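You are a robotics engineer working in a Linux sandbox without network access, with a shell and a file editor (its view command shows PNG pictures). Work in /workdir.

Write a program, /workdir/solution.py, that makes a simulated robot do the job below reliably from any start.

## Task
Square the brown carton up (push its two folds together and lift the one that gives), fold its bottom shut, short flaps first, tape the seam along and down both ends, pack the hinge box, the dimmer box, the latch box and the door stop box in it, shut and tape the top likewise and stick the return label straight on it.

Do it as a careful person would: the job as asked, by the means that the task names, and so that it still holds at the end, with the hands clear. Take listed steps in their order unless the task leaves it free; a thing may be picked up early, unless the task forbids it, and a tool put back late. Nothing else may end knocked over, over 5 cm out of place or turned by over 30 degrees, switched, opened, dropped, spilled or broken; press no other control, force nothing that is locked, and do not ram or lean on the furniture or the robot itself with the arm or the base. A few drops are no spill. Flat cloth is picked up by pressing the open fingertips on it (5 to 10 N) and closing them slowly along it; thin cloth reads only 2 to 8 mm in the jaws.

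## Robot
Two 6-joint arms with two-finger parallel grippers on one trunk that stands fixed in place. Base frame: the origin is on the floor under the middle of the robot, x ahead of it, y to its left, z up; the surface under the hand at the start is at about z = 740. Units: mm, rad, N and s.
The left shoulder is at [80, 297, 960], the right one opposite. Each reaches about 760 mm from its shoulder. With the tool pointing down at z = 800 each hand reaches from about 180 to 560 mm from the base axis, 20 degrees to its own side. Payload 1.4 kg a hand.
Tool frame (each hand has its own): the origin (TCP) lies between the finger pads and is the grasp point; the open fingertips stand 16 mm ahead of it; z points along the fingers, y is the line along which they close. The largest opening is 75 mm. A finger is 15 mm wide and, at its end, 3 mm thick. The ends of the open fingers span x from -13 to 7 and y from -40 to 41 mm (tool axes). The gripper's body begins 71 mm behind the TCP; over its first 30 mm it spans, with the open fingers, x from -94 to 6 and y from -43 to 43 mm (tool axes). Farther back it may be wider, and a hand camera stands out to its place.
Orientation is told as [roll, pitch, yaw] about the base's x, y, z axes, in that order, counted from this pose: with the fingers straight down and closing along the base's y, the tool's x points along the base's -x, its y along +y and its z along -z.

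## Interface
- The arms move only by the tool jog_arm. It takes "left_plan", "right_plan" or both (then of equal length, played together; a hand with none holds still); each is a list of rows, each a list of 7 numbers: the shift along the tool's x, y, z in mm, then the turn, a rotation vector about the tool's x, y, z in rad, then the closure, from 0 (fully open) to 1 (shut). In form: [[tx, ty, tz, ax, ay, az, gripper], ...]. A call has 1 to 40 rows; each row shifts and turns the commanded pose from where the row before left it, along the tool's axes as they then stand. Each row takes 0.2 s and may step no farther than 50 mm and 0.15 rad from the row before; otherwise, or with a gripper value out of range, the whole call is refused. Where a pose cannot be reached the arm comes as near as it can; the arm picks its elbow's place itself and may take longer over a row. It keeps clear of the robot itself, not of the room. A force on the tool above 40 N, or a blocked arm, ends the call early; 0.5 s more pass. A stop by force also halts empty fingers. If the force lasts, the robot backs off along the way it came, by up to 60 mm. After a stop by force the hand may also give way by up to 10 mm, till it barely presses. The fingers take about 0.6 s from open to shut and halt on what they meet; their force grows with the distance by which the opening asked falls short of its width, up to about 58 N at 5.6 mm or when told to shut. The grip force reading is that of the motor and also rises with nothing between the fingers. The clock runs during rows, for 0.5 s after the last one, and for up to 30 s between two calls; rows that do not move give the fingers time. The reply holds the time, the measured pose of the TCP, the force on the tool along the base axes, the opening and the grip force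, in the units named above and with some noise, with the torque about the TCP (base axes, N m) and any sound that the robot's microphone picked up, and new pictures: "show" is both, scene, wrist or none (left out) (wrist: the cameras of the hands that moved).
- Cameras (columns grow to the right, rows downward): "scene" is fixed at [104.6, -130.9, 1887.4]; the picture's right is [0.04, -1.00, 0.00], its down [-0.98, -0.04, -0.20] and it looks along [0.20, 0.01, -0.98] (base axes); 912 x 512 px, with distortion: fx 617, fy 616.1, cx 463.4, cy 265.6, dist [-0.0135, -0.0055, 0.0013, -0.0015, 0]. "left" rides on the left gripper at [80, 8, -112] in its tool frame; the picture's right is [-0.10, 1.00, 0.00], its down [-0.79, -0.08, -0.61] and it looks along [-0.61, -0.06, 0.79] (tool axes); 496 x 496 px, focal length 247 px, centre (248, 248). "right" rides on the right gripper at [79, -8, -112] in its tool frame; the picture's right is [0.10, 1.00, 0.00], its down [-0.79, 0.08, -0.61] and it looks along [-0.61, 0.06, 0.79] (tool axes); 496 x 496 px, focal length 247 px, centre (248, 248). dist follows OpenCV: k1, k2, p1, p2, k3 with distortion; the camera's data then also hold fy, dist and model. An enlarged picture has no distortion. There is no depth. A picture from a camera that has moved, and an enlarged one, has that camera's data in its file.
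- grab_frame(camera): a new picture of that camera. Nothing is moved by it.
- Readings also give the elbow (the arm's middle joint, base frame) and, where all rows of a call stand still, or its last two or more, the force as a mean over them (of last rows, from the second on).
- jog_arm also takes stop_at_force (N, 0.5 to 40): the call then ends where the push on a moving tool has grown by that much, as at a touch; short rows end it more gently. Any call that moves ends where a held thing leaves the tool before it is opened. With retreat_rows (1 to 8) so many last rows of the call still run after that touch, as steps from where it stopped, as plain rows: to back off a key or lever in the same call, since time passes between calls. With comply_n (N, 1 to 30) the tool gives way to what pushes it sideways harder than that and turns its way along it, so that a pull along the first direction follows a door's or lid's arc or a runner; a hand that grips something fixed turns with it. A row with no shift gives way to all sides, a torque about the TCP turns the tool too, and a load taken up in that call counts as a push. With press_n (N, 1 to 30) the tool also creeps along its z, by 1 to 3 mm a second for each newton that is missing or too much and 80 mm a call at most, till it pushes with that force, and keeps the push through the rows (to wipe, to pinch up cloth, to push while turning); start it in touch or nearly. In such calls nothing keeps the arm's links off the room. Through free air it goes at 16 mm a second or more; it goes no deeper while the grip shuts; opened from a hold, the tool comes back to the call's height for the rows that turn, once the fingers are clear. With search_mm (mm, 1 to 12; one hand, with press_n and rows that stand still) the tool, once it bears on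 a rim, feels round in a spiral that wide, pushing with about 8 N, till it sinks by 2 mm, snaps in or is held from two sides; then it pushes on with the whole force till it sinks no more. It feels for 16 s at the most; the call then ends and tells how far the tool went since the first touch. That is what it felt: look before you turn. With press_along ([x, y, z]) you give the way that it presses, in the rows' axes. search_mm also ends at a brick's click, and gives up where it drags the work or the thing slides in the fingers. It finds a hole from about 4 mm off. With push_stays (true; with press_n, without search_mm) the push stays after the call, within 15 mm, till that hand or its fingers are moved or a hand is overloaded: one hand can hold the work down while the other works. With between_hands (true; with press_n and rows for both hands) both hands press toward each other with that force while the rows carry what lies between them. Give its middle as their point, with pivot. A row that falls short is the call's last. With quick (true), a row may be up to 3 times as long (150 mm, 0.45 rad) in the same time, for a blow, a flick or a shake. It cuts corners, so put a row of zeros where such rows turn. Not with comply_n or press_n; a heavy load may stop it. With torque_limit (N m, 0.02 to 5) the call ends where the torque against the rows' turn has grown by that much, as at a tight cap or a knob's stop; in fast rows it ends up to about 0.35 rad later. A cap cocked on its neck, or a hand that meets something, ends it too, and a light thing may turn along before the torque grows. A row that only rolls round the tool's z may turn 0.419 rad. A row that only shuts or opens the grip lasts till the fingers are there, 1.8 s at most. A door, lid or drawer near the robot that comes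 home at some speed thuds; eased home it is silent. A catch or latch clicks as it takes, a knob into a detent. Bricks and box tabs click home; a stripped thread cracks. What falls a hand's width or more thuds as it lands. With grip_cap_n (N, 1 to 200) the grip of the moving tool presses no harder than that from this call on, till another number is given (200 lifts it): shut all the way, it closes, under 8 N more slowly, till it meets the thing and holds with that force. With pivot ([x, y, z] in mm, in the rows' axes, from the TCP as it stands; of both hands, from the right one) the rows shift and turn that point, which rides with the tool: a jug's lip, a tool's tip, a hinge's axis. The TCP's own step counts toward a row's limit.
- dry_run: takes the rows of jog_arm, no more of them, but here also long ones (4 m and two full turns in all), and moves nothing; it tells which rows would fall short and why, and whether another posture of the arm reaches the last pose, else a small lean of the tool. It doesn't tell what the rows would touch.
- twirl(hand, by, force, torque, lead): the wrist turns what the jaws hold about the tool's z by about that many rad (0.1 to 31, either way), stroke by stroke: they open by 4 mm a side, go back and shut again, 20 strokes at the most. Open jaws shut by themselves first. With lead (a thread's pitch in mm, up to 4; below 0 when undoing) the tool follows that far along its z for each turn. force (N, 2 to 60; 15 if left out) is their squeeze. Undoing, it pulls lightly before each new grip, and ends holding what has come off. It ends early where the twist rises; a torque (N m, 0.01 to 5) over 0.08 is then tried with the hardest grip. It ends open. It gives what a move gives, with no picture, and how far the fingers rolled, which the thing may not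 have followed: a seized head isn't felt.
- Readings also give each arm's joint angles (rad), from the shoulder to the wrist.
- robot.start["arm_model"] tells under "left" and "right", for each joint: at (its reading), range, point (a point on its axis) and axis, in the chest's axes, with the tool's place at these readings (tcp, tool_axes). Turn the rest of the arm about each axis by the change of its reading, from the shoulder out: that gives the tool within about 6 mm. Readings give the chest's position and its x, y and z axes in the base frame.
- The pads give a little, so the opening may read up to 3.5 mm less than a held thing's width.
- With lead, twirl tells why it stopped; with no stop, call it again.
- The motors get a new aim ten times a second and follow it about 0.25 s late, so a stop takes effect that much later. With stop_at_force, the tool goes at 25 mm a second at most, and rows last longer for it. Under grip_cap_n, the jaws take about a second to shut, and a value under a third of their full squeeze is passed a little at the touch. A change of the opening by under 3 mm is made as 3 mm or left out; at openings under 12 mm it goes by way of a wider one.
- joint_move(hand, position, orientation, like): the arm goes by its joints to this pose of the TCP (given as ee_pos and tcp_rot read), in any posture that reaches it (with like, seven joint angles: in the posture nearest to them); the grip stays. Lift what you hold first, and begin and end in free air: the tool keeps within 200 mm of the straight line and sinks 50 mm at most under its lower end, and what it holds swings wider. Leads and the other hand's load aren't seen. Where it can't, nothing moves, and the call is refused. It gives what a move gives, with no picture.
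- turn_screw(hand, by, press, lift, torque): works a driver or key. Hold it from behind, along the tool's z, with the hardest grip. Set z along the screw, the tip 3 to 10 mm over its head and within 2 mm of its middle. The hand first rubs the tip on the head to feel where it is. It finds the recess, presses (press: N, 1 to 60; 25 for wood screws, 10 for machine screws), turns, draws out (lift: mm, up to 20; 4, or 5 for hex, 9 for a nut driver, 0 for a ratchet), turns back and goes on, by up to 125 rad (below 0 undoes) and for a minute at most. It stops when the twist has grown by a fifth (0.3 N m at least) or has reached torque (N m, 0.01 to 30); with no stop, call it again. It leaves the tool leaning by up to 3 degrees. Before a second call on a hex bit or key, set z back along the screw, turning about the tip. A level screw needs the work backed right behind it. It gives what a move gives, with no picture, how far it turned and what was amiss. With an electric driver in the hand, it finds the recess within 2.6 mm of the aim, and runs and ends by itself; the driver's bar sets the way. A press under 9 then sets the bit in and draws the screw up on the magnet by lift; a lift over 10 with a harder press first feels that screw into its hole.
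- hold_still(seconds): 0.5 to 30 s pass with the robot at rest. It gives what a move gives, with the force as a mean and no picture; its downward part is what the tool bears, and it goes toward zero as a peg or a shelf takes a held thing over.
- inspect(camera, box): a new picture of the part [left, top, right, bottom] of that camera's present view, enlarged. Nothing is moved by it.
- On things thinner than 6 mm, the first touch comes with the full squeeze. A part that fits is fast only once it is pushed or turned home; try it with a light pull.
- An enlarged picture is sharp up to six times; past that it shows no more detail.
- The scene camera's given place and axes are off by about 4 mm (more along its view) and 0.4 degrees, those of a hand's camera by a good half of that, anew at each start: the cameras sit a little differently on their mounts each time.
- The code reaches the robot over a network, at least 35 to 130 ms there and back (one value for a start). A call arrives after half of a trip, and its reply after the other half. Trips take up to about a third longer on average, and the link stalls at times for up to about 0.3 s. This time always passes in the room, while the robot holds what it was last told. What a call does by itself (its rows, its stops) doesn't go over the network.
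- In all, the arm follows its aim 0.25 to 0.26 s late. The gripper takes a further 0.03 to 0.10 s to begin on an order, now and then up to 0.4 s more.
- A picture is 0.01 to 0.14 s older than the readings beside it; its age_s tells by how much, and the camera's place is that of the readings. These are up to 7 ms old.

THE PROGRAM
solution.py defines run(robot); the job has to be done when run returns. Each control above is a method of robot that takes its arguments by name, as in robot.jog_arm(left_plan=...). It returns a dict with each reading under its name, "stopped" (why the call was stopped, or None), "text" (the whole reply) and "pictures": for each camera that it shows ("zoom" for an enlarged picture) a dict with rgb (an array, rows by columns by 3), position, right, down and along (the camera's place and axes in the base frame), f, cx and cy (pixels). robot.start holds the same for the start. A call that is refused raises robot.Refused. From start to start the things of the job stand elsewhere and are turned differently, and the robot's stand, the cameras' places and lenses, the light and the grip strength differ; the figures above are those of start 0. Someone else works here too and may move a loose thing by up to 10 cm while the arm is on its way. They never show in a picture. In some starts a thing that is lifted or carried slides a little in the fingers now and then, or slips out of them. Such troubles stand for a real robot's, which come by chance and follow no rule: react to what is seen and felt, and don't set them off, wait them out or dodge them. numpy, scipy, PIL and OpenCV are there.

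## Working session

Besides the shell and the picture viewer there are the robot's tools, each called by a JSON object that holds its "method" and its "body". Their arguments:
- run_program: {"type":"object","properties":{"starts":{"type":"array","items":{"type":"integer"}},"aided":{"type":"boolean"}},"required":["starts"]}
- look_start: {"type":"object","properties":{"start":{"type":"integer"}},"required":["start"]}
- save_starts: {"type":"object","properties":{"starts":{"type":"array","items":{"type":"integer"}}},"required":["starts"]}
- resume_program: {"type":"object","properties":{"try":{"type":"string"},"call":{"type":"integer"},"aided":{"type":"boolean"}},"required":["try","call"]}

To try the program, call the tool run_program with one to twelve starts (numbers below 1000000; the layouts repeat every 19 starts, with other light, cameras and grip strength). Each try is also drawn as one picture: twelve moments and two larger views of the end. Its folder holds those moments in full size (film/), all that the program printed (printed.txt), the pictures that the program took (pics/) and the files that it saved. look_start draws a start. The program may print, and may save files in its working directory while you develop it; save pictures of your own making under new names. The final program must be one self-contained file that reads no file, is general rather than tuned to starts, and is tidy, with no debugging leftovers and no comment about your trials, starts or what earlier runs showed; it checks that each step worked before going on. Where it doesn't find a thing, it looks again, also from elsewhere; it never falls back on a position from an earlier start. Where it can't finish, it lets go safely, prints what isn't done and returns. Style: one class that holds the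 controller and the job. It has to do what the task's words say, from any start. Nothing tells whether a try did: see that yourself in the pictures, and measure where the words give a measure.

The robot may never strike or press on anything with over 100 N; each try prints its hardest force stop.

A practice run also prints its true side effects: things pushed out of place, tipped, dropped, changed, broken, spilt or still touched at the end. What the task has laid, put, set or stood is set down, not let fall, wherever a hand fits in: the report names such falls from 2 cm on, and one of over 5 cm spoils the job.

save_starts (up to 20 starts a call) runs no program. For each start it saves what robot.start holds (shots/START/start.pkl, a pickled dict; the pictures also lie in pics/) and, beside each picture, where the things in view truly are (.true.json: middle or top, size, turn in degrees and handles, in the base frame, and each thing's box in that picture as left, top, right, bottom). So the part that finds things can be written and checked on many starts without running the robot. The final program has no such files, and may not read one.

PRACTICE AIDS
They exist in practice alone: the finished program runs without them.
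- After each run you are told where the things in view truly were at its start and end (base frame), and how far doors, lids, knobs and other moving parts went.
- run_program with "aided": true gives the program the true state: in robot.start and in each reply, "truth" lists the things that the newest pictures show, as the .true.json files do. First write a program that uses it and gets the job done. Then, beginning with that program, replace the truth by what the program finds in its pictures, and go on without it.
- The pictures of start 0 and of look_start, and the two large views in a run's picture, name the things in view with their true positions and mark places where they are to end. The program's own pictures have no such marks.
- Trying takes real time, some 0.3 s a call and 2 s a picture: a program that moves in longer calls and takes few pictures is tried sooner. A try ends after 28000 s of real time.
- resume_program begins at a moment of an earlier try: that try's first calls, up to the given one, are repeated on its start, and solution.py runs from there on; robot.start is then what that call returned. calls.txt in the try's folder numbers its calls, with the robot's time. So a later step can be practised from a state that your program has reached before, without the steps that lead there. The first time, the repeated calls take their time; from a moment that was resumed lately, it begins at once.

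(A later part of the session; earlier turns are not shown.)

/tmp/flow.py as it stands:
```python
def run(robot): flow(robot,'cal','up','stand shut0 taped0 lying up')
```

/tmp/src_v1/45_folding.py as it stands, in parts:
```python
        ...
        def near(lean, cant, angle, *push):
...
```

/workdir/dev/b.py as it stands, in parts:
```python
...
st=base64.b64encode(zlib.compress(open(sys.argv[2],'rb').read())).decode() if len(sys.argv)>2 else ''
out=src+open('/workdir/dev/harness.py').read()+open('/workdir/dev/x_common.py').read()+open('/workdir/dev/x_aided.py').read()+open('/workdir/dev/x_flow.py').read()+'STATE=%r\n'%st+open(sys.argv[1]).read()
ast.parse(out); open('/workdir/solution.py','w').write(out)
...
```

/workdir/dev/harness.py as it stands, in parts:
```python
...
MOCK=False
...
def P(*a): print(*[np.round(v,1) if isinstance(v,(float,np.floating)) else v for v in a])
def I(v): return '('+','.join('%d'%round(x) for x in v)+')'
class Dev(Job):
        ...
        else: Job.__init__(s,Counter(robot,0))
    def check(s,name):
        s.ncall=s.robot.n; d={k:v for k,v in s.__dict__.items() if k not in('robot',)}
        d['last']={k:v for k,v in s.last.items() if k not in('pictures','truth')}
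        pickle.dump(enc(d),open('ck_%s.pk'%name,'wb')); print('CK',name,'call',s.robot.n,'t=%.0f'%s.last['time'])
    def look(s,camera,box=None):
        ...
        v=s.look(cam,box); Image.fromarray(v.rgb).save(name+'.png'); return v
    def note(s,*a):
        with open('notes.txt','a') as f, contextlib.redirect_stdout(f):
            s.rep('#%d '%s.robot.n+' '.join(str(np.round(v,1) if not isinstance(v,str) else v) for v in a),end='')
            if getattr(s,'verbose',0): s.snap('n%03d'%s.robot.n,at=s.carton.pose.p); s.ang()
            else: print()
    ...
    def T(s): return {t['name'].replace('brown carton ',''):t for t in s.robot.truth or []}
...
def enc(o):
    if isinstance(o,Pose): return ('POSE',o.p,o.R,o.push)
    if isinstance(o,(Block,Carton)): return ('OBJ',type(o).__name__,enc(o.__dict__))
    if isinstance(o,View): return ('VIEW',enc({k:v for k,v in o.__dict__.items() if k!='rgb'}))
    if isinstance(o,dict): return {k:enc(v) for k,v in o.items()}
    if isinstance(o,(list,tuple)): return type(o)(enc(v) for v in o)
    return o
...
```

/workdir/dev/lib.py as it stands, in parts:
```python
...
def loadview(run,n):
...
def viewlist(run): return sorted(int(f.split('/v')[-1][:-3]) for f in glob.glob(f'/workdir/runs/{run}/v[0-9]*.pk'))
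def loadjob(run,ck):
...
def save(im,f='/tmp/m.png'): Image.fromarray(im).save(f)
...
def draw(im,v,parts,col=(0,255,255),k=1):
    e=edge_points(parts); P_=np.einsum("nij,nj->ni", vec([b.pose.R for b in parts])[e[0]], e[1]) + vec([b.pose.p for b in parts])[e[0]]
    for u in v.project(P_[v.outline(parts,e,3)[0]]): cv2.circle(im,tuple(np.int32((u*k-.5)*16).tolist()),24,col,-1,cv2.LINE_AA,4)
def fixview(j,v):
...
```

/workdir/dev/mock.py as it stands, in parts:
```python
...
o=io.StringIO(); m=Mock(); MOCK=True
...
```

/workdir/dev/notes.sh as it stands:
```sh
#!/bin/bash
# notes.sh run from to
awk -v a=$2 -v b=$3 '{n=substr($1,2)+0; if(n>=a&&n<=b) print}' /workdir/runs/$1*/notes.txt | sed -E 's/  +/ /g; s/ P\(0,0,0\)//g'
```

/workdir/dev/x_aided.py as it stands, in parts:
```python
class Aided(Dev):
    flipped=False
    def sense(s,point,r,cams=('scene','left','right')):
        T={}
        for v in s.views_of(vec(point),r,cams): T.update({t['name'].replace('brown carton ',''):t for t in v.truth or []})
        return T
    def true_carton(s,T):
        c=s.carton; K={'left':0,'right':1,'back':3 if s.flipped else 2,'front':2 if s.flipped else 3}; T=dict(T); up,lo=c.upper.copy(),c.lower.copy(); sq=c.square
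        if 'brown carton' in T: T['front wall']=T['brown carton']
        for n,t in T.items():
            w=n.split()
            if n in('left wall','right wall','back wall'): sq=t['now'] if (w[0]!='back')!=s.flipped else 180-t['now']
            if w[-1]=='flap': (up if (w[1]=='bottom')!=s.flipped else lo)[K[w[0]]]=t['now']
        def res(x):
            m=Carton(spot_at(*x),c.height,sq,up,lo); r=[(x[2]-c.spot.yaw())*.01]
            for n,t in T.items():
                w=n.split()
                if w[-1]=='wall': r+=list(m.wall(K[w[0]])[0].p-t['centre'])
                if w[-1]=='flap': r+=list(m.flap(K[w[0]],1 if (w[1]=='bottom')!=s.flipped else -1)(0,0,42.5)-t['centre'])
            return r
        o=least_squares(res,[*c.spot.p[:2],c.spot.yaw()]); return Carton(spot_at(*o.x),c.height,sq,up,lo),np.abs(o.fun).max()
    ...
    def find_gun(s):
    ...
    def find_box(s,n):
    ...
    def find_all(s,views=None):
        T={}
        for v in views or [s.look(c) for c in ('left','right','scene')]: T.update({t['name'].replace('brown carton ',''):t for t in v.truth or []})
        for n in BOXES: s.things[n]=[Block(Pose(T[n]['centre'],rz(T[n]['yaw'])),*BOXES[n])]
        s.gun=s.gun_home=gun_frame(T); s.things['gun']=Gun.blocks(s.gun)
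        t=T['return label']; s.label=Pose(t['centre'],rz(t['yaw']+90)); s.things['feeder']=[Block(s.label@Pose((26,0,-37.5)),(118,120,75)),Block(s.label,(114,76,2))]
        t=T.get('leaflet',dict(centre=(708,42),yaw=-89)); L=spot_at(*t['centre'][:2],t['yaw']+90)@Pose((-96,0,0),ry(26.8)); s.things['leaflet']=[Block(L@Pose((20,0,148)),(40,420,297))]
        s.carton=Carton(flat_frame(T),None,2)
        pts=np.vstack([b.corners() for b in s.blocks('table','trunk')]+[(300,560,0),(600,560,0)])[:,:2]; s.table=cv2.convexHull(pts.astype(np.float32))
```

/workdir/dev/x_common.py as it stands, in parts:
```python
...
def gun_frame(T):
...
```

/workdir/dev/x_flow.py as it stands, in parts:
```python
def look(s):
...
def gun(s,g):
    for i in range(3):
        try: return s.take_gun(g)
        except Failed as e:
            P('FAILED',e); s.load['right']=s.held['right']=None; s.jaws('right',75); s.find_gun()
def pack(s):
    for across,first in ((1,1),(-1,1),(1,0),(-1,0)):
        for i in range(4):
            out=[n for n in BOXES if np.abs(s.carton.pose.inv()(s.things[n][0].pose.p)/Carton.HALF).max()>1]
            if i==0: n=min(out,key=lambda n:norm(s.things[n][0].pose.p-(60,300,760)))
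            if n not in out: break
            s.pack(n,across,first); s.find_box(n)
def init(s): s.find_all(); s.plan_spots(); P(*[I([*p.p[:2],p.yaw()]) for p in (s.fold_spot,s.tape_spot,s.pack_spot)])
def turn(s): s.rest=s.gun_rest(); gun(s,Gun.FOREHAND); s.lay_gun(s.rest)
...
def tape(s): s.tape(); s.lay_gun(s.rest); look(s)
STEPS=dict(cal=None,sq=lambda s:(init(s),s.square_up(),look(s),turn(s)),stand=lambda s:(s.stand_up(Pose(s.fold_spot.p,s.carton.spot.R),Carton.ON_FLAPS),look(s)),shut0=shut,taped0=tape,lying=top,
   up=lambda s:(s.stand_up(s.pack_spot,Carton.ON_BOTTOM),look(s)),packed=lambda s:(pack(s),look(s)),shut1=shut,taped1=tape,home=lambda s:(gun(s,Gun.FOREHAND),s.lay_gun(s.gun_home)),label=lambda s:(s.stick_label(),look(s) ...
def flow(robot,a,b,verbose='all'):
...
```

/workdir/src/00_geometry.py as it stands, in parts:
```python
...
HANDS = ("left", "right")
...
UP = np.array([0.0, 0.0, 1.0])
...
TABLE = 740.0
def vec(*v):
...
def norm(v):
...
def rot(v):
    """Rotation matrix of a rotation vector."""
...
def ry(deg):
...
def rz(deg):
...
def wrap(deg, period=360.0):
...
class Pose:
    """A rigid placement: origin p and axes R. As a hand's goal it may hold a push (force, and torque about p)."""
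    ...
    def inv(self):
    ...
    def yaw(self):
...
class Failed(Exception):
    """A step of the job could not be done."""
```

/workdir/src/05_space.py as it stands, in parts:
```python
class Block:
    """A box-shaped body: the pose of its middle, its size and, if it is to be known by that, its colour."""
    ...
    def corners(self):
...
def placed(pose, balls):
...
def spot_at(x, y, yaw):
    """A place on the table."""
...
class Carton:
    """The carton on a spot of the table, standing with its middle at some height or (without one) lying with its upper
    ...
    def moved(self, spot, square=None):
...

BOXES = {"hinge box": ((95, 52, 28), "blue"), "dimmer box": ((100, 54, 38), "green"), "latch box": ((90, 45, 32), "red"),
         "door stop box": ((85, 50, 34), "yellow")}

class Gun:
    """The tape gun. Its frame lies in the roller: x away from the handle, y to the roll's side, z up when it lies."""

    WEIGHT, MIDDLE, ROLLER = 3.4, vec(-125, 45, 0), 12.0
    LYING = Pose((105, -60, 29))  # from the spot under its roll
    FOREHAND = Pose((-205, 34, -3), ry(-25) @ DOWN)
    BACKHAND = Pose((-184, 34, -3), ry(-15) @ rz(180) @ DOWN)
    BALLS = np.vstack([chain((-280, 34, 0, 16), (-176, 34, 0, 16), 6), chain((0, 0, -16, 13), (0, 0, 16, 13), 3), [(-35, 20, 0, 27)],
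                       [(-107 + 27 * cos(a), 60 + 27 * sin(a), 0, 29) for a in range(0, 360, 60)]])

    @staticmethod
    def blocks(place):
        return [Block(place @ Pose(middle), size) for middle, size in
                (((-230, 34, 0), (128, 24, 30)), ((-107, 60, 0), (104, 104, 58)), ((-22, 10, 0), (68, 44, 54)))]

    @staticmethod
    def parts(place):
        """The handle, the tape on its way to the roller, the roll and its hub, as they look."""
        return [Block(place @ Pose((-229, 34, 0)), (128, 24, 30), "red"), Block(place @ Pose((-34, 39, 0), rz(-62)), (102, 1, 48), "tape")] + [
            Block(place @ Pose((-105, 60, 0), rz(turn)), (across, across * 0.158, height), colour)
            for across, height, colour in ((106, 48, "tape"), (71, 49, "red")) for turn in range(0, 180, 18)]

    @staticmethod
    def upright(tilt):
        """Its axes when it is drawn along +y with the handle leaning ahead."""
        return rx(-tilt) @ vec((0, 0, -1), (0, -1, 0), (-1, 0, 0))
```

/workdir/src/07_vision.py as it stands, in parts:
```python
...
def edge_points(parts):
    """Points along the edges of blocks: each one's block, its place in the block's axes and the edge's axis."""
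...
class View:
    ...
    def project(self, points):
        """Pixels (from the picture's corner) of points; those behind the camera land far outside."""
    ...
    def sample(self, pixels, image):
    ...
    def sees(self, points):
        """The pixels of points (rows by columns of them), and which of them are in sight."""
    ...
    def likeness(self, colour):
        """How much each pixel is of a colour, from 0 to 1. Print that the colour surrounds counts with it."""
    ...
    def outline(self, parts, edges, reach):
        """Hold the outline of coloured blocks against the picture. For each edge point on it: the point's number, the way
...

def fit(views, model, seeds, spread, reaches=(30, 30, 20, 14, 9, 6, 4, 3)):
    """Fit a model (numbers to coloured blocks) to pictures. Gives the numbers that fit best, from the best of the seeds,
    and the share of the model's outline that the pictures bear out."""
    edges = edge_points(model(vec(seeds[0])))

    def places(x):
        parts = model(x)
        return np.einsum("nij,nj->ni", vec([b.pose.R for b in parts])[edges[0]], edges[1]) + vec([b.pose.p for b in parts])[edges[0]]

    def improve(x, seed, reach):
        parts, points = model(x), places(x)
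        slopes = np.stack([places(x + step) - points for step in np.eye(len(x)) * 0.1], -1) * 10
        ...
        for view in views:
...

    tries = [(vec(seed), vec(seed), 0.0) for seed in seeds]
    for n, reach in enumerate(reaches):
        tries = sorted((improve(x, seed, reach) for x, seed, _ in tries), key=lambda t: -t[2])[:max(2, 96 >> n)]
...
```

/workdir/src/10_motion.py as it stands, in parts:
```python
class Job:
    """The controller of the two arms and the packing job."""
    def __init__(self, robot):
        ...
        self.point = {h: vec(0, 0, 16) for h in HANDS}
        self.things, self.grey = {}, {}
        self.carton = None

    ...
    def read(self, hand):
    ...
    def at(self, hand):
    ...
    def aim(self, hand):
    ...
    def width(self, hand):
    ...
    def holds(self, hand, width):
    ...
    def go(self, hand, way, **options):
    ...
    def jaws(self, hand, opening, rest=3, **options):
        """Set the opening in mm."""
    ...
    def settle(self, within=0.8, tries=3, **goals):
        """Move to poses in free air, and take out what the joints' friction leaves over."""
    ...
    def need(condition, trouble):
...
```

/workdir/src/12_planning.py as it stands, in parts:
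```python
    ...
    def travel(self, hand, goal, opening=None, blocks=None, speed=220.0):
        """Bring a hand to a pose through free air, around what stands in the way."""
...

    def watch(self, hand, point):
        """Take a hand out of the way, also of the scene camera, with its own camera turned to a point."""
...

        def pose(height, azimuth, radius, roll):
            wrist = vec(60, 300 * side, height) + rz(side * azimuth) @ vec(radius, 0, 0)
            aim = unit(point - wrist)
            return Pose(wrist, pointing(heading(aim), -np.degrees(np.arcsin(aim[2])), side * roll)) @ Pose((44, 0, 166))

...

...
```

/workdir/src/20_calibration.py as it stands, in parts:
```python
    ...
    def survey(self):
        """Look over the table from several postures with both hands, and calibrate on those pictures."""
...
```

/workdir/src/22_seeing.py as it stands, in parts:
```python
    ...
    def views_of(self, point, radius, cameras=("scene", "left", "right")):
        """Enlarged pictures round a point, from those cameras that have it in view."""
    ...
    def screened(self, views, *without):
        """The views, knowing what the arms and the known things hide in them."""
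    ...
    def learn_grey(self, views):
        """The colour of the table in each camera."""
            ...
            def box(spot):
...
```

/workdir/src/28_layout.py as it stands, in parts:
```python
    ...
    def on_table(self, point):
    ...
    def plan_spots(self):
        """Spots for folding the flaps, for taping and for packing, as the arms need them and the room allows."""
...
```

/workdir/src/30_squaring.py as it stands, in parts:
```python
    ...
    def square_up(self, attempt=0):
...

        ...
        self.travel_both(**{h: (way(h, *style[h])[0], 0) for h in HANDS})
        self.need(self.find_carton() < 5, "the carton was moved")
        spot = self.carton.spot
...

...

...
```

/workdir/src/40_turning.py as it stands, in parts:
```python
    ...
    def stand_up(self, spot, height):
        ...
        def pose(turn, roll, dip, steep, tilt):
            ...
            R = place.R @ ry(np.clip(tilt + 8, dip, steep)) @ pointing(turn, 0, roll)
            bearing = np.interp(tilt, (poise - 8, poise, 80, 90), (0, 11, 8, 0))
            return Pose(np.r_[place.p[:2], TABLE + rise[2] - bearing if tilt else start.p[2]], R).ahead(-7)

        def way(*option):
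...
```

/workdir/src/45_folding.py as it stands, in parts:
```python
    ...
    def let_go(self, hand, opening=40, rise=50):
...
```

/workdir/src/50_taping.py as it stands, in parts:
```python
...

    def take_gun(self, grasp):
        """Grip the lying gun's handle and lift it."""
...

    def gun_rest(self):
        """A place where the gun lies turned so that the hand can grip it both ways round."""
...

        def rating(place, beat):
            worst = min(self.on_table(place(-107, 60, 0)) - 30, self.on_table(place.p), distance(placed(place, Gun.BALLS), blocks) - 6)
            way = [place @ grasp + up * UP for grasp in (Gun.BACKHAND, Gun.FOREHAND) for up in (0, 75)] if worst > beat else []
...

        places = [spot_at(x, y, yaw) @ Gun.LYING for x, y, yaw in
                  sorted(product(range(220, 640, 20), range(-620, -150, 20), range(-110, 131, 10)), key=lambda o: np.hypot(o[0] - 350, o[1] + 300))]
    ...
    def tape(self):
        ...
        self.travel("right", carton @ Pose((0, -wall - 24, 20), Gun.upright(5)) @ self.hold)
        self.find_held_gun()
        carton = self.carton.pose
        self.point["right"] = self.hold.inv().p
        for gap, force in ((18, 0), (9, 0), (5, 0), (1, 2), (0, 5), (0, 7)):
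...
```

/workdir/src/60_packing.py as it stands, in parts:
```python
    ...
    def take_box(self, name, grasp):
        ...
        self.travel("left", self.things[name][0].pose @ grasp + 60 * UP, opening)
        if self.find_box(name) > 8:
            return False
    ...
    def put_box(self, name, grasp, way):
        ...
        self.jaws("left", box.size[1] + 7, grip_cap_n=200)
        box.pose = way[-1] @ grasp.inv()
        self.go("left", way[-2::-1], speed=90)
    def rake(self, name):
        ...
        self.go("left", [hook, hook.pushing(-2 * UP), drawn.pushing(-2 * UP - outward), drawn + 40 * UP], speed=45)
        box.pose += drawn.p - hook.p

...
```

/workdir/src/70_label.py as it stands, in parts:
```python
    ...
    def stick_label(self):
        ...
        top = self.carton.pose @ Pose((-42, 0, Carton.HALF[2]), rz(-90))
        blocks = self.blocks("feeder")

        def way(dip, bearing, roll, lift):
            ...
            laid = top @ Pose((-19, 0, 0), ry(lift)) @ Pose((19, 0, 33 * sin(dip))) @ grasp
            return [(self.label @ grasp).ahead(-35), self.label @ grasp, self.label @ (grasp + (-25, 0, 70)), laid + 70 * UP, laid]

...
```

```bash
cd /workdir && python3 - <<'E'
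p='/workdir/src/22_seeing.py'; s=open(p).read()
s=s[:s.index("    @staticmethod\n    def hints")]
s+='''    @staticmethod
    def hints(views, colour, height, across, near, within):
        """Places where the cameras agree on a patch of a colour, at some height and of some size."""
        steps = np.arange(-within, within + 1, 8)
        grid = np.stack(np.meshgrid(near[0] + steps[abs(steps) < 560], near[1] + steps, TABLE + height), -1)[:, :, 0]
        like, count = 0.0, 0.7
        for view in views:
            pixels, seen = view.sees(grid)
            like, count = like + seen * view.sample(pixels, view.likeness(colour)), count + seen
        heat = cv2.GaussianBlur(like / count, (0, 0), across / 28) - 0.7 * cv2.GaussianBlur(like / count, (0, 0), across / 10)
        peaks = heat == cv2.dilate(heat, np.ones((across // 8 | 1,) * 2))
        return grid[peaks][np.argsort(-heat[peaks])[:3], :2]

    def search(self, name, views, near=(400, 0), within=760):
        """Fit a thing to the views, near where it was (within 0) or farther round. It is noted if they bear it out."""
        views, found = self.screened(views, name), []
        for shape in SHAPES[name] if within else [self.shape[name]]:
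            if within:
                seeds = [(*place, yaw) for place in self.hints(views, *shape.patch, near, within) for yaw in shape.yaws]
            else:
                seeds = [(*near[:2], self.spots[name].yaw())]
            found.append((*fit(views, lambda x: shape.parts(spot_at(*x)), seeds, (40, 40, 30), max(30, shape.patch[2] / 3)), shape))
            if found[-1][1] > 0.5:
                break
        x, score, shape = max(found, key=lambda f: f[1])
        self.note("search", name, within, x, score * 100)
        if score > (0.28 if within else 0.36):
            self.put(name, spot_at(*x), shape)
            return True
        return False

    def put(self, name, spot, shape=None):
        self.spots[name], self.shape[name] = spot, shape or self.shape[name]
        if name == "carton":
            self.carton = Carton(spot, None, 2)
        else:
            self.things[name] = self.shape[name].blocks(spot)

    def look_round(self, point, radius):
        """Pictures of a place from several sides, taken with the hands that are free."""
        views, free = [], [h for h in HANDS if self.held[h] is None and not self.aim(h).push.any()]
        for turn in (25, 0):
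            for hand in free:
                self.watch(hand, point, turn)
            views += self.views_of(point, radius)
        return views

    def find(self, name):
        """Look for a thing where it was last seen, then round about, then from elsewhere. Tells how far it has moved."""
        was, radius = self.spots[name], 80 + self.shape[name].patch[2]
        self.need(self.search(name, self.views_of(was.p, radius), was.p, 0) or self.search(name, self.views_of(was.p, radius + 120), was.p, 160)
                  or self.search(name, self.look_round(was.p, 600)), "the %s is not to be seen" % name)
        return max(norm(self.spots[name](x, 0, 0) - was(x, 0, 0)) for x in (-radius / 3, radius / 3))

    def find_all(self, views):
        self.learn_grey(views)
        for name in SHAPES:
            for y in (0, -300, 300, None):
                if self.search(name, views):
                    break
                self.need(y is not None, "the %s is not to be seen" % name)
                views += self.look_round(vec(450, y, TABLE), 600)
        self.homes = dict(self.spots)
        self.table = cv2.convexHull(np.float32(np.vstack([b.corners() for b in self.blocks("table", "trunk")])[:, :2]))

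    def find_carton(self, views=None):
        """Measure where the carton is and how square. Tells how far it has moved."""
        was = self.carton
        here = vec(*was.spot.p[:2], was.spot.yaw(), was.square)

        def model(x):
            return was.moved(spot_at(*x[:3]), x[3])

        for ring in (0, 1, 2):
            views = self.look_round(was.pose.p, 380) if ring == 2 else views or self.views_of(was.pose.p, 260)
            seeds = [here + (x, y, 0, 0) for x, y in product(60 * np.arange(-ring, ring + 1), repeat=2)]
            x, score = fit(self.screened(views, "carton"), lambda x: model(x).blocks(), seeds, (40, 40, 20, 15 if was.square > 10 else 0.01))
            self.note("carton", ring, x, score * 100)
            if score > 0.4 - 0.05 * ring:
                self.carton = model(x)
                return norm((x - here)[:3] * (1, 1, 2))
        raise Failed("the carton is not to be seen")

    def find_held_gun(self):
        """Measure how the gun sits in the hand, and the carton in the same pictures."""
        tool = self.at("right")
        views = self.views_of((tool @ self.hold.inv())(-80, 40, 0), 150)

        def held(x):
            return self.hold @ Pose(x[:3], rot(np.radians(x[3:])))

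        x, score = fit(self.screened(views), lambda x: Gun.parts(tool @ held(x).inv()), [(0, 0, 0, 0, pitch, 0) for pitch in (0, -8, 8)],
                       (8, 2, 5, 1.5, 8, 1.5), 14)
        self.note("held", x, score * 100)
        self.need(score > 0.25, "the tape gun is not seen in the hand")
        self.carry_gun(held(x))
'''
open(p,'w').write(s)

p='/workdir/src/07_vision.py'; s=open(p).read()
s=s.replace("spread, reaches=(30, 30, 20, 14, 9, 6, 4, 3)):","spread, reach=30):").replace("for n, reach in enumerate(reaches):","for n, reach in enumerate([reach, *np.geomspace(reach, 3, 7)]):")
open(p,'w').write(s)

p='/workdir/src/05_space.py'; s=open(p).read()
a=s.index('BOXES = {'); b=s.index('class Gun:')
s=s[:a]+s[b:]
s=s.rstrip()+'''


class Shape:
    """How a thing looks and what room it takes, on a spot of the table. Its patch (colour, height, size) gives it away."""

    def __init__(self, looks, patch, yaws, room=None):
        self.looks, self.patch, self.yaws, self.room = looks, patch, yaws, room or looks

    def parts(self, spot):
        return [Block(spot @ b.pose, b.size, b.colour) for b in self.looks]

    def blocks(self, spot):
        return [Block(spot @ b.pose, b.size) for b in self.room]


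def box_shapes(size, colour):
    """A box lying flat, on its side and on its end."""
    return [Shape([Block(Pose((0, 0, size[c] / 2)), (size[a], size[b], size[c]), colour)], (colour, size[c] / 2, 70), range(0, 180, 36))
            for a, b, c in ((0, 1, 2), (0, 2, 1), (1, 2, 0))]


def leaflet(thickness):
    return [Block(Pose((-67, 0, 0), ry(26.8)) @ Pose((thickness / 2, 0, 148.5)), (thickness, 420, 297), "white")]


BOXES = {"hinge box": box_shapes((95, 52, 28), "blue"), "dimmer box": box_shapes((100, 54, 38), "green"),
         "latch box": box_shapes((90, 45, 32), "red"), "door stop box": box_shapes((85, 50, 34), "yellow")}
LABEL = Block(Pose((0, 0, 75)), (114, 76, 1), "white")
SHAPES = {"leaflet": [Shape(leaflet(1), ("white", 133, 200), (0, -30, 30), leaflet(40))],
          "gun": [Shape(Gun.parts(Gun.LYING), ("tape", 30, 110), range(0, 360, 45), Gun.blocks(Gun.LYING))],
          "label": [Shape([LABEL, Block(Pose((26, 0, 37)), (118, 120, 74))], ("white", 75, 90), (0, -30, 30))], **BOXES,
          "carton": [Shape(Carton(Pose(), None, 2).blocks(), ("card", 5, 220), (0, -30, 30))]}


'''
open(p,'w').write(s)

p='/workdir/src/10_motion.py'; s=open(p).read()
s=s.replace("self.things, self.grey = {}, {}","self.things, self.spots, self.shape, self.grey = {}, {}, {}, {}")
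open(p,'w').write(s)

p='/workdir/src/12_planning.py'; s=open(p).read()
s=s.replace("def watch(self, hand, point):","def watch(self, hand, point, turn=0):").replace("rz(side * azimuth) @ vec(radius, 0, 0)\n            aim","rz(side * (azimuth + turn)) @ vec(radius, 0, 0)\n            aim")
open(p,'w').write(s)

p='/workdir/src/50_taping.py'; s=open(p).read()
a=s.index('    def take_gun'); b=s.index('    def gun_rest')
s=s[:a]+'''    def carry_gun(self, hold):
        self.hold = hold
        self.load["right"], self.held["right"] = (Gun.WEIGHT, hold.inv()(Gun.MIDDLE)), placed(hold.inv(), Gun.BALLS)
        self.things.pop("gun", None)

    def take_gun(self, grasp):
        """Grip the lying gun's handle and lift it."""
        for _ in range(3):
            self.travel("right", self.spots["gun"] @ Gun.LYING @ grasp + 70 * UP, 55)
            if self.find("gun") < 12:
                break
        place = self.spots["gun"] @ Gun.LYING
        goal = place @ grasp
        self.go("right", goal + 45 * UP, speed=80)
        self.settle(right=goal)
        self.jaws("right", 0, grip_cap_n=200)
        self.need(15 < self.width("right") < 26, "the tape gun's handle was missed")
        hold = place.inv() @ self.at("right")
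        self.carry_gun(hold + (0, grasp.p[1] - hold.p[1], 0))
        self.go("right", goal + 70 * UP, speed=80, rest=2)
        self.need(self.holds("right", 22), "the tape gun slipped out")

    def lay_gun(self, spot):
        goal = spot @ Gun.LYING @ self.hold
        self.travel("right", goal + 80 * UP)
        self.go("right", goal + 10 * UP, speed=70)
        goal += self.settle(within=2, right=goal + 8 * UP)["right"] * (1, 1, 0)
        self.go("right", goal, speed=40, rest=1)
        self.load["right"] = self.held["right"] = None
        self.go("right", goal, rest=2)
        self.let_go("right", 55, 70)
        self.put("gun", spot)

'''+s[b:]
s=s.replace('''        def rating(place, beat):
            worst = min(self.on_table(place(-107, 60, 0)) - 30,''','''        def rating(spot, beat):
            place = spot @ Gun.LYING
            worst = min(self.on_table(spot.p) - 30,''').replace("places = [spot_at(x, y, yaw) @ Gun.LYING for","places = [spot_at(x, y, yaw) for")
s=s.replace('''        self.find_held_gun()
        carton = self.carton.pose''','''        self.find_held_gun()
        self.find_carton()
        carton = self.carton.pose''')
open(p,'w').write(s)

p='/workdir/src/30_squaring.py'; s=open(p).read()
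s=s.replace('self.find_carton() < 5','self.find_carton() < 12')
open(p,'w').write(s)
p='/workdir/src/60_packing.py'; s=open(p).read()
s=s.replace('self.find_box(name)','self.find(name)').replace('box.pose = way[-1] @ grasp.inv()','self.put(name, way[-1] @ grasp.inv() - box.size[2] / 2 * UP)').replace('box.pose += drawn.p - hook.p','self.put(name, self.spots[name] + (drawn.p - hook.p))')
open(p,'w').write(s)
p='/workdir/src/70_label.py'; s=open(p).read()
s=s.replace('blocks = self.blocks("feeder")','blocks, label = self.blocks("label"), self.spots["label"] @ LABEL.pose').replace('self.label','label')
open(p,'w').write(s)
p='/workdir/src/40_turning.py'; s=open(p).read()
s=s.replace("bearing = np.interp(tilt, (poise - 8, poise, 80, 90), (0, 11, 8, 0))","bearing = np.interp(tilt, (poise - 22, poise - 10, poise - 3, poise + 2, 80, 90), (0, -11, -11, 8, 8, 0))")
open(p,'w').write(s)
E
cat dev/notes.sh >/dev/null; dev/notes.sh 061 84 100; grep -n "^#8[5-9]\|^#9[0-3]" runs/061_start8/log.txt | cut -c1-60,300-700 | head
```

```text
#88 poised |l e(1,0,0) w75 |r e(-1,-1,9) w3 Bbf=-2 lw=66 (302,56,848) -90.0
61:#85 jog_arm {'right_plan': 20} | time: 103.5 left_ee_pos:] left_elbow: [28.2, 284.9, 1217.9] right_ee_pos: [189.7, 18.5, 959.1] right_tcp_rot: [-0.996, 0.054, 1.646] right_force: [0.5, -0.6, -0.2] right_ft_torque: [0.0, -0.03, 0.0] right_grip_width: 39.8 right_grasp_force: 0.1 right_joint angles: [1.607, 0.384, 0.0, 1.766, 0.988, 2.567, -0.07] right_elbow: [55.8, -180.8, 1204.9] right joints allow a turn about the tool's z of: [2.269, -1.222] chest posit
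62:#86 jog_arm {'right_plan': 5} | time: 105.0 left_ee_pos: 6] left_elbow: [28.2, 284.9, 1217.9] right_ee_pos: [225.0, 19.6, 933.4] right_tcp_rot: [-1.0, 0.056, 1.634] right_force: [-0.1, -1.1, 1.2] right_ft_torque: [-0.02, 0.0, -0.06] right_grip_width: 39.8 right_grasp_force: 0.1 right_joint angles: [1.51, 0.4, 0.0, 1.859, 0.745, 2.566, -0.229] right_elbow: [67.9, -178.1, 1202.8] right joints allow a turn about the tool's z of: [2.443, -1.92] chest positio
63:#87 jog_arm {'right_plan': 4, 'grip_cap_n': 200} | time: es: [-0.436, -0.213, 0.0, 2.154, 1.386, 0.663, -1.756] left_elbow: [28.2, 284.9, 1217.9] right_ee_pos: [232.5, 17.6, 951.0] right_tcp_rot: [-1.103, 0.07, 1.613] right_force: [-2.3, 1.0, 2.6] right_mean force: [-1.14, 0.24, 2.22] right_ft_torque: [0.1, -0.56, -0.11] right_grip_width: 5.3 right_grasp_force: 50.8 right_joint angles: [1.51, 0.4, 0.0, 1.85, 0.756, 2.67, -0.23] right_elbow: [67.9, -178.1
64:#88 jog_arm {'right_plan': 20} | time: 111.3 left_ee_pos:56] left_elbow: [28.2, 284.9, 1217.9] right_ee_pos: [365.5, -13.6, 1060.8] right_tcp_rot: [-0.592, 0.056, 1.641] right_force: [-4.3, -7.7, -2.4] right_ft_torque: [0.16, 0.12, -0.01] right_grip_width: 2.8 right_grasp_force: 50.5 right_joint angles: [1.007, 0.401, 0.0, 1.155, 1.244, 2.068, -0.737] right_elbow: [126.0, -196.0, 1203.1] right joints allow a turn about the tool's z of: [2.967, -1.222] ch
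65:#89 inspect {'camera': 'scene', 'box': [236, 107, 848, 45
66:#90 jog_arm {'right_plan': 10} | time: 114.4 left_ee_pos:6] left_elbow: [28.2, 284.9, 1217.9] right_ee_pos: [459.1, -11.6, 1032.3] right_tcp_rot: [-0.573, 0.073, 1.637] right_force: [-2.3, -2.5, -2.6] right_ft_torque: [0.01, 0.01, -0.1] right_grip_width: 15.0 right_grasp_force: 0.7 right_joint angles: [0.833, 0.67, 0.0, 0.859, 1.22, 2.005, -0.913] right_elbow: [184.0, -164.0, 1167.0] right joints allow a turn about the tool's z of: [3.142, -1.047] chest 
67:#91 jog_arm {'right_plan': 8} | time: 116.6 left_ee_pos: 213, 0.0, 2.154, 1.386, 0.663, -1.756] left_elbow: [28.2, 284.9, 1217.9] right_ee_pos: [505.3, -10.0, 1015.4] right_tcp_rot: [-0.574, 0.068, 1.635] right_force: [-1.7, -1.4, -0.5] right_mean force: [-4.37, -4.67, -2.13] right_ft_torque: [0.07, -0.05, -0.05] right_grip_width: 23.9 right_grasp_force: 0.1 right_joint angles: [0.764, 0.862, 0.0, 0.595, 1.26, 1.976, -0.979] right_elbow: [218.9, -147.0, 
68:#92 jog_arm {'right_plan': 5} | time: 118.3 left_ee_pos: ] left_elbow: [28.2, 284.9, 1217.9] right_ee_pos: [491.4, -10.6, 1050.5] right_tcp_rot: [-0.761, 0.085, 1.619] right_force: [7.2, 10.3, 4.1] right_ft_torque: [-0.01, 0.06, -0.05] right_grip_width: 45.1 right_grasp_force: 0.0 right_joint angles: [0.822, 0.634, 0.0, 0.951, 0.998, 2.124, -0.993] right_elbow: [179.9, -171.1, 1173.1] right joints allow a turn about the tool's z of: [3.142, -1.047] chest
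69:#93 jog_arm {'left_plan': 3} | time: 119.5 left_ee_pos: [ left_elbow: [12.7, 278.0, 1214.0] right_ee_pos: [490.4, -9.6, 1049.8] right_tcp_rot: [-0.759, 0.085, 1.621] right_force: [1.1, 2.3, 1.6] right_ft_torque: [0.0, 0.03, -0.02] right_grip_width: 45.1 right_grasp_force: 0.0 right_joint angles: [0.824, 0.635, 0.0, 0.951, 0.998, 2.124, -0.993] right_elbow: [179.9, -170.1, 1172.9] left joints allow a turn about the tool's z of: [0.349, -3.665] chest posit
```

```bash
cd /workdir && python3 - <<'E'
p='/workdir/dev/x_aided.py'; s=open(p).read()
s=s[:s.index("    def find_carton")]
a=s.index("    def sense"); b=s.index("    def true_carton")
s=s[:a]+'''    def look(s,*a):
        v=Dev.look(s,*a); s.seen={**getattr(s,'seen',{}),**{t['name'].replace('brown carton ',''):t for t in v.truth or []}}; return v
    def play(s,*a,**k): s.seen={}; return Dev.play(s,*a,**k)
'''+s[b:]+'''    def find_carton(s,*a,**k):
        if MOCK: return 0
        s.check('c%03d'%s.robot.n,True)
        try: return Job.find_carton(s,*a,**k)
        finally:
            e=s.carton; o=' carton #%d %s sq%d sc%d'%(s.robot.n,I([*e.spot.p[:2],e.spot.yaw()]),e.square,s.noted[-1])
            if s.seen:
                c,bad=s.true_carton(s.seen); d=c.spot.inv()@e.spot; o+=' err%s %s %s%s'%(I([*d.p[:2],d.yaw(),e.square-c.square]),I(c.upper),I(c.lower),' BAD%d'%bad if bad>5 else '')
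            print(o)
    def find(s,n):
        if MOCK: return 0
        d=Job.find(s,n)
        if d>4: P(' ',n,'moved',d)
        return d
    def search(s,n,views,*a):
        r=Job.search(s,n,views,*a); T={t['name'].replace('brown carton ',''):t for v in views for t in v.truth or []}; sc=s.noted[-1]; t=None
        if n=='gun' and 'red tape gun' in T: t=gun_frame(T)@Gun.LYING.inv()
        if n in BOXES and n in T: t=Pose(T[n]['centre'],rz(T[n]['yaw']))
        e=r and t and np.r_[(s.spots[n].p-t.p)[:2],wrap(s.spots[n].yaw()-t.yaw(),180)]
        if not r or sc<42 or (t and abs(e).max()>7): print('  search #%d'%s.robot.n,n,r,'sc%d'%sc,I(e) if r and t else '')
        return r
    def find_held_gun(s):
        if MOCK: return
        s.check('g%03d'%s.robot.n,True); Job.find_held_gun(s); P('  held',*s.noted[1:])
'''
open(p,'w').write(s)
p='/workdir/dev/harness.py'; s=open(p).read()
s=s.replace("def check(s,name):","def check(s,name,quiet=False):").replace("if k not in('robot',)}","if k not in('robot','seen')}").replace("; print('CK',name,'call',s.robot.n,'t=%.0f'%s.last['time'])","\n        if not quiet: print('CK',name,'call',s.robot.n,'t=%.0f'%s.last['time'])")
s=s.replace("    def note(s,*a):\n","    def note(s,*a):\n        s.noted=a\n").replace("if getattr(s,'verbose',0):","if getattr(s,'verbose',0) and a[0] not in('search','carton','held'):")
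s=s.replace("if isinstance(o,(Block,Carton)):","if isinstance(o,(Block,Carton,Shape)):").replace("enc({k:v for k,v in o.__dict__.items() if k!='rgb'})","enc({k:v for k,v in o.__dict__.items() if k not in('rgb','maps','grid','depth','arm_depth')})")
open(p,'w').write(s)
p='/workdir/dev/x_flow.py'; s=open(p).read()
s=s.replace("s.find_gun()","s.find('gun')").replace("s.find_box(n)","None").replace("def init(s): s.find_all(); s.plan_spots();","def init(s): s.plan_spots();").replace("s.gun_home","s.homes['gun']").replace("STEPS=dict(cal=None,","STEPS=dict(start=None,cal=lambda s:s.find_all(s.survey()),")
open(p,'w').write(s)
E
cat > dev/f.sh <<'E'
#!/bin/bash
# f.sh run from to [verbose steps] [-n]
echo "def run(robot): flow(robot,'$2','$3','${4:-all}')" > /tmp/flow.py
if [ $2 = start ]; then python3 /workdir/dev/b.py /tmp/flow.py; else
python3 /workdir/dev/b.py /tmp/flow.py /workdir/runs/$1*/ck_$2.pk $5 | grep -v '^# '; fi
E
dev/f.sh 0 start up "stand taped0 lying up"
```

```text
(no output)
```

{"method": "run_program", "body": {"starts": [8], "aided": true}}

```text
start 8: the program crashed; ended at 296 s after 209 calls; force stops 0; side effects: returns back bottom is still touched; returns front bottom is still touched; returns gun is still touched; picture: runs/062_start8/film.png
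truly, at the start (base frame, mm): brown carton middle [353.0, 120.0, 742.0], turned -89.0 degrees; hinge box middle [352.0, 436.0, 754.0], turned -103.0 degrees; brown carton inside top [308.0, 119.0, 828.0], turned -89.0 degrees; dimmer box middle [543.0, 418.0, 759.0], turned -9.0 degrees; latch box middle [405.0, 316.0, 756.0], turned 115.0 degrees; door stop box middle [550.0, 297.0, 757.0], turned -1.0 degrees; return label middle [464.0, -403.0, 815.0], turned -89.0 degrees; brown carton back bottom flap middle [262.0, -52.0, 752.0], turned to 0.0 degrees (shut 90.0, open 0.0); brown carton back wall middle [356.0, -50.0, 752.0], turned to 178.0 degrees (shut 90.0, open 0.0); brown carton front bottom flap middle [259.0, 118.0, 742.0], turned to 0.0 degrees (shut 90.0, open 0.0); brown carton left bottom flap middle [262.0, 153.0, 749.0], turned to 0.0 degrees (shut 90.0, open 0.0); brown carton back top flap middle [450.0, -48.0, 752.0], turned to 0.0 degrees (shut 90.0, open 0.0); brown carton left wall middle [352.0, 155.0, 749.0], turned to 2.0 degrees (shut 90.0, open 0.0); brown carton front top flap middle [447.0, 122.0, 742.0], turned to 0.0 degrees (shut 90.0, open 0.0); brown carton left top flap middle [442.0, 157.0, 749.0], turned to 0.0 degrees (shut 90.0, open 0.0); red tape gun middle [379.0, -271.0, 769.0], turned 3.0 degrees
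truly, at the end (base frame, mm): brown carton middle [405.0, -103.0, 876.0], turned -32.0 degrees; hinge box middle [352.0, 436.0, 754.0], turned -103.0 degrees; brown carton inside top [451.0, -29.0, 921.0], turned -32.0 degrees; dimmer box middle [543.0, 418.0, 759.0], turned -9.0 degrees; latch box middle [405.0, 316.0, 756.0], turned 115.0 degrees; door stop box middle [550.0, 297.0, 757.0], turned -1.0 degrees; return label middle [464.0, -403.0, 815.0], turned -89.0 degrees; brown carton left bottom flap middle [386.0, 11.0, 923.0], turned to 90.0 degrees (shut 90.0, open 0.0); brown carton left wall middle [350.0, 35.0, 876.0], turned to 88.3 degrees (shut 90.0, open 0.0); red tape gun middle [573.0, -95.0, 1081.0], turned 91.0 degrees; brown carton back bottom flap middle [479.0, 5.0, 927.0], turned to 90.3 degrees (shut 90.0, open 0.0); brown carton front bottom flap middle [428.0, -66.0, 927.0], turned to 90.3 degrees (shut 90.0, open 0.0); brown carton back wall middle [502.0, 42.0, 876.0], turned to 91.7 degrees (shut 90.0, open 0.0); brown carton left top flap middle [350.0, 35.0, 787.0], turned to -0.0 degrees (shut 90.0, open 0.0); brown carton right bottom flap middle [520.0, -71.0, 923.0], turned to 90.0 degrees (shut 90.0, open 0.0); brown carton back top flap middle [502.0, 42.0, 783.0], turned to -0.3 degrees (shut 90.0, open 0.0)
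truly, parts that move: brown carton back bottom flap turns from 90 (shut) to 0 (open) degrees: 0 at the start, -17.5 to 90.3 on the way, 90.3 at the end; brown carton back wall turns from 90 (shut) to 0 (open) degrees: 178 at the start, 45 to 178 on the way, 91.7 at the end; brown carton front bottom flap turns from 90 (shut) to 0 (open) degrees: 0 at the start, -12.4 to 90.3 on the way, 90.3 at the end; brown carton left bottom flap turns from 90 (shut) to 0 (open) degrees: 0 at the start, 0 to 141.9 on the way, 90 at the end; brown carton back top flap turns from 90 (shut) to 0 (open) degrees: 0 at the start, -1.6 to 1.9 on the way, -0.3 at the end; brown carton left wall turns from 90 (shut) to 0 (open) degrees: 2 at the start, 2 to 135 on the way, 88.3 at the end; brown carton front top flap turns from 90 (shut) to 0 (open) degrees: 0 at the start, -0.6 to 10.7 on the way, -0.6 at the end; brown carton left top flap turns from 90 (shut) to 0 (open) degrees: 0 at the start, 0 to 0 on the way, -0 at the end
CK cal call 23 t=23
(425,5,22) (455,-20,57) (405,85,12)
 carton #28 (352,128,1) sq1 sc61 err(-1,6,0,0) (0,0,0,0) (0,0,0,0)
 carton #62 (353,52,-2) sq79 sc52 err(-2,2,0,1) (0,0,0,0) (0,0,0,0)
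CK sq call 79 t=127
 carton #92 (432,18,-3) sq69 sc40 err(-1,4,0,-1) (0,0,-2,0) (0,0,0,0)
CK stand call 92 t=152
CK shut0 call 175 t=269
  held [-0.8 -0.9  0.6 -0.2 -0.8  1. ] 48.4
 carton #185 (454,-24,58) sq85 sc30 err(3,2,0,-2) (90,90,90,90) (0,0,2,-1)
Traceback (most recent call last):
  File "solution.py", line 1930, in run
    def run(robot): flow(robot,'start','up','stand taped0 lying up')
                    ~~~~^^^^^^^^^^^^^^^^^^^^^^^^^^^^^^^^^^^^^^^^^^^^
  File "solution.py", line 1927, in flow
    s.verbose=verbose=='all' or k in verbose.split(); STEPS[k](s); s.check(k)
                                                      ~~~~~~~~^^^
  File "solution.py", line 1921, in tape
    def tape(s): s.tape(); s.lay_gun(s.rest); look(s)
                 ~~~~~~^^
  File "solution.py", line 1523, in tape
    roll(-wall, z, 5, force, 1, 1)
    ~~~~^^^^^^^^^^^^^^^^^^^^^^^^^^
  File "solution.py", line 1512, in roll
    self.on_track("right", within=26)
    ~~~~~~~~~~~~~^^^^^^^^^^^^^^^^^^^^
  File "solution.py", line 684, in on_track
    self.need(norm(self.at(hand)(point) - self.aim(hand)(point)) < within, "the %s hand was held back" % hand)
    ~~~~~~~~~^^^^^^^^^^^^^^^^^^^^^^^^^^^^^^^^^^^^^^^^^^^^^^^^^^^^^^^^^^^^^^^^^^^^^^^^^^^^^^^^^^^^^^^^^^^^^^^^^
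  File "solution.py", line 1774, in need
    if not MOCK: Job.need(*a)
                 ~~~~~~~~^^^^
  File "solution.py", line 679, in need
    raise Failed(trouble)
<run_path>.Failed: the right hand was held back
```

```bash
cd /workdir && dev/notes.sh 062 175 210 | cut -c1-150; ls runs/062_start8/n*.png | tail -12 | tr '\n' ' '; python3 dev/mont.py 3 600 $(ls runs/062_start8/n*.png | tail -11 | awk 'NR%2==1')
```

```text
#179 held [-0.8 -0.9 0.6 -0.2 -0.8 1. ] 48.4 |l e(0,5,-3) P(0,0,-18) w44 |r e(-5,-2,-5) w22
#181 carton 0 [454.7 -24.2 57.6 85.7] 29.8 |l e(0,5,-3) P(0,0,-18) w44 |r e(-5,-2,-5) w22
#181 carton 1 [454.7 -24.2 57.6 85.7] 29.8 |l e(0,5,-3) P(0,0,-18) w44 |r e(-5,-2,-5) w22
#185 carton 2 [454.5 -24.1 57.8 86. ] 30.9 |l e(0,5,-3) P(0,0,-18) w44 |r e(-5,-2,-5) w22
#186 roll -149.4 6 [ -6. -142.3 2.3] |l e(0,5,-3) P(0,0,-18) w44 |r e(-9,-1,-4) w22 Bbf=90 fbf=90 lbf=90 lw=88 rbf=90 (406,-100,876) -32.0
#188 roll -140.4 6 [ -4.1 -140.1 -2.2] |l e(-1,3,-3) P(0,-1,-18) w44 |r e(-2,-3,-8) P(1,0,0) w22 Bbf=90 fbf=90 lbf=90 lw=88 rbf=90 (405,-102,876) -32.
#190 roll -136.4 6 [ -1.8 -140.7 4. ] |l e(-1,3,-2) P(1,-1,-18) w44 |r e(3,-4,-2) P(0,0,1) w22 Bbf=90 fbf=90 lbf=90 lw=88 rbf=90 (405,-102,876) -32.0
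#192 roll -132.4 6 [ -0.7 -137.1 4.3] |l e(-1,2,-2) P(2,-2,-18) w44 |r e(4,-3,-2) P(-1,2,1) w22 Bbf=90 fbf=90 lbf=90 lw=88 rbf=90 (405,-102,876) -32.0
#194 roll -131.4 6 [ -0.2 -133.4 5.6] |l e(-1,1,-2) P(3,-3,-18) w44 |r e(2,-1,0) P(-4,3,1) w22 Bbf=90 fbf=90 lbf=90 lw=88 rbf=90 (405,-102,876) -32.0
#196 roll -131.4 6 [ 0.1 -130.4 6.1] |l e(0,1,-1) P(4,-4,-18) w44 |r e(-1,1,0) P(-6,4,1) w22 Bbf=90 fbf=90 lbf=90 lw=88 rbf=90 (405,-102,876) -32.0
#198 roll -131.4 15 [ -0.1 -132.2 14.6] |l e(0,1,-1) P(4,-4,-18) w44 |r e(1,-1,0) P(-5,4,2) w22 Bbf=90 fbf=90 lbf=90 lw=88 rbf=90 (405,-102,876) -32.0
#200 roll -131.4 24 [ 0.8 -132. 24.3] |l e(0,1,-1) P(4,-4,-18) w44 |r e(1,0,0) P(-5,4,2) w22 Bbf=90 fbf=90 lbf=90 lw=88 rbf=90 (405,-102,876) -32.0
#202 roll -131.4 33 [ 0.8 -132.1 33.6] |l e(0,1,-1) P(4,-4,-18) w44 |r e(1,0,1) P(-5,4,2) w22 Bbf=90 fbf=90 lbf=90 lw=88 rbf=90 (405,-102,876) -32.0
#204 roll -131.4 41 [ 0.7 -132.5 41.6] |l e(0,0,-1) P(4,-4,-18) w44 |r e(1,0,1) P(-5,4,2) w22 Bbf=90 fbf=90 lbf=90 lw=88 rbf=90 (405,-102,876) -32.0
#206 roll -131.4 47 [ 2.6 -130.9 50.5] |l e(0,0,-1) P(4,-4,-18) w44 |r e(1,2,4) P(-5,4,2) w22 Bbf=90 fbf=90 lbf=90 lw=88 rbf=90 (405,-102,876) -32.0
#208 roll -131.4 53 [ 4.1 -87.5 62.1] |l e(0,0,-1) P(3,-4,-18) w44 |r e(-35,27,9) P(-3,2,2) w22 Bbf=90 fbf=90 lbf=90 lw=88 rbf=90 (405,-103,876) -32.0
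runs/062_start8/n186.png runs/062_start8/n188.png runs/062_start8/n190.png runs/062_start8/n192.png runs/062_start8/n194.png runs/062_start8/n196.png runs/062_start8/n198.png runs/062_start8/n200.png runs/062_start8/n202.png runs/062_start8/n204.png runs/062_start8/n206.png runs/062_start8/n208.png 
```

View /tmp/m.png

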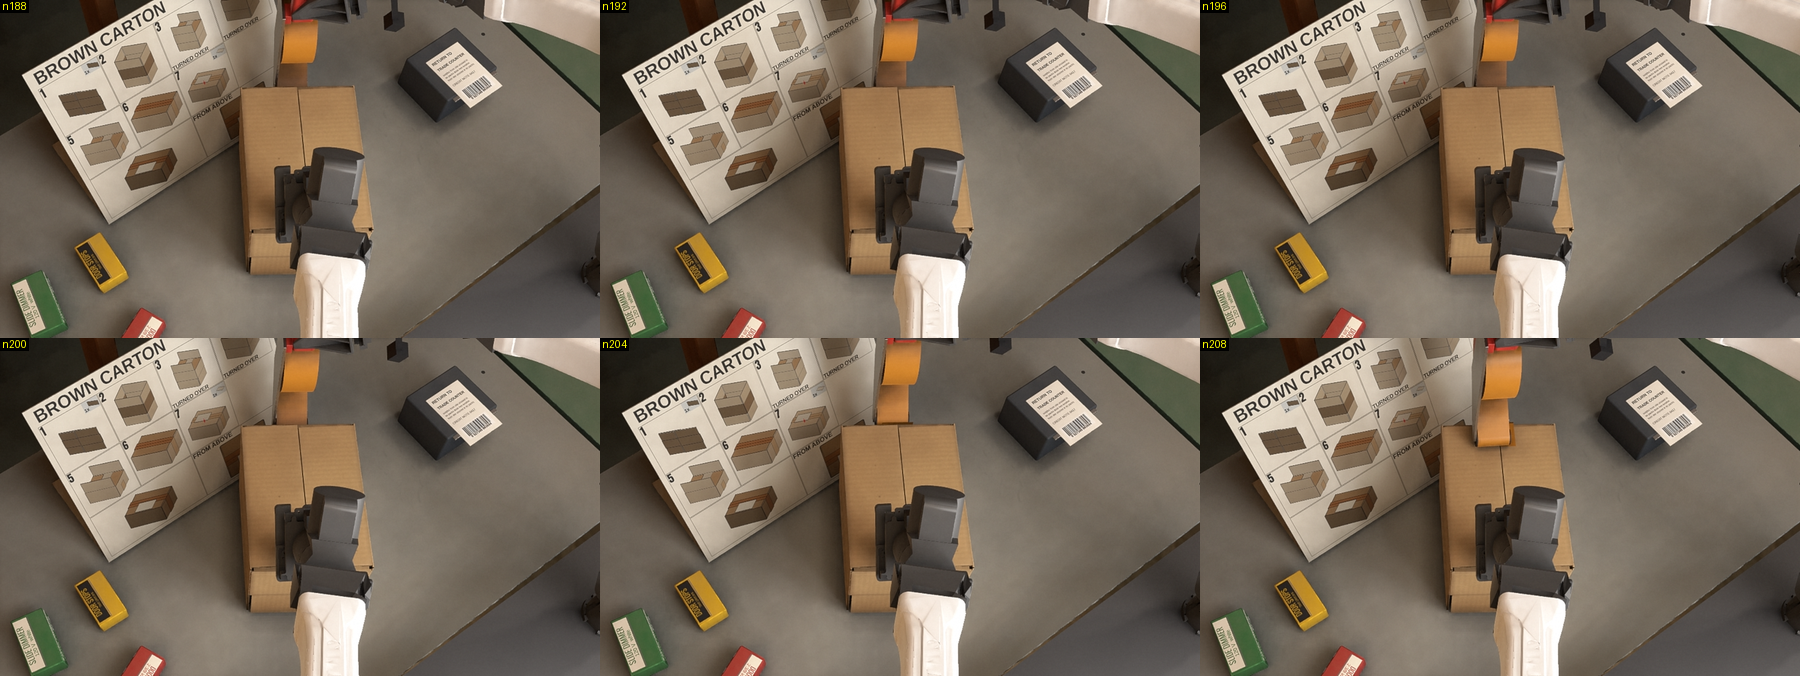

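```bash
cd /workdir && cat >> dev/lib.py <<'E'
def show(v,parts,reach=3,H=496):
    k=H/v.rgb.shape[0]; im=cv2.resize(v.rgb,None,fx=k,fy=k)
    e=edge_points(parts); P_=np.einsum("nij,nj->ni", vec([b.pose.R for b in parts])[e[0]], e[1]) + vec([b.pose.p for b in parts])[e[0]]
    i,out,end,clear,filled=v.outline(parts,e,reach)
    for u,c,f in zip(v.project(P_[i]),clear,filled): cv2.circle(im,tuple(np.int32((u*k-.5)*16).tolist()),32,(0,255,0) if c>.5 else (0,120,255) if f>.5 else (255,0,0),-1,cv2.LINE_AA,4)
    return im
def getviews(j,run,a,b): return [fixview(j,loadview(run,n)) for n in viewlist(run) if a<=n<=b]
E
cat > /tmp/t1.py <<'E'
exec(open('/workdir/dev/lib.py').read())
run='062_start8'; rows=[]
for c in sorted(glob.glob(f'runs/{run}/ck_c[0-9]*.pk')):
    n=int(c[-6:-3]); j=loadjob(run,'c%03d'%n); V=j.screened(getviews(j,run,n+1,n+3),'carton'); was=j.carton
    model=lambda x:was.moved(spot_at(*x[:3]),x[3]).blocks()
    x,sc=fit(V,model,[(*was.spot.p[:2],was.spot.yaw(),was.square)],(40,40,20,15 if was.square>10 else .01)); P(n,x,sc*100)
    r=np.hstack([show(v,model(x),H=400) for v in V])[:,:1520]; rows.append(np.pad(r,((0,0),(0,1520-r.shape[1]),(0,0))))
save(np.vstack(rows))
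E
python3 /tmp/t1.py
```

```text
25 [351.7 128.2   1.1   2. ] 61.9
59 [353.3  52.4  -1.7  79.8] 52.5
89 [431.8  18.3  -2.6  69.1] 40.9
179 [453.6 -24.   57.9  86.7] 34.8
```

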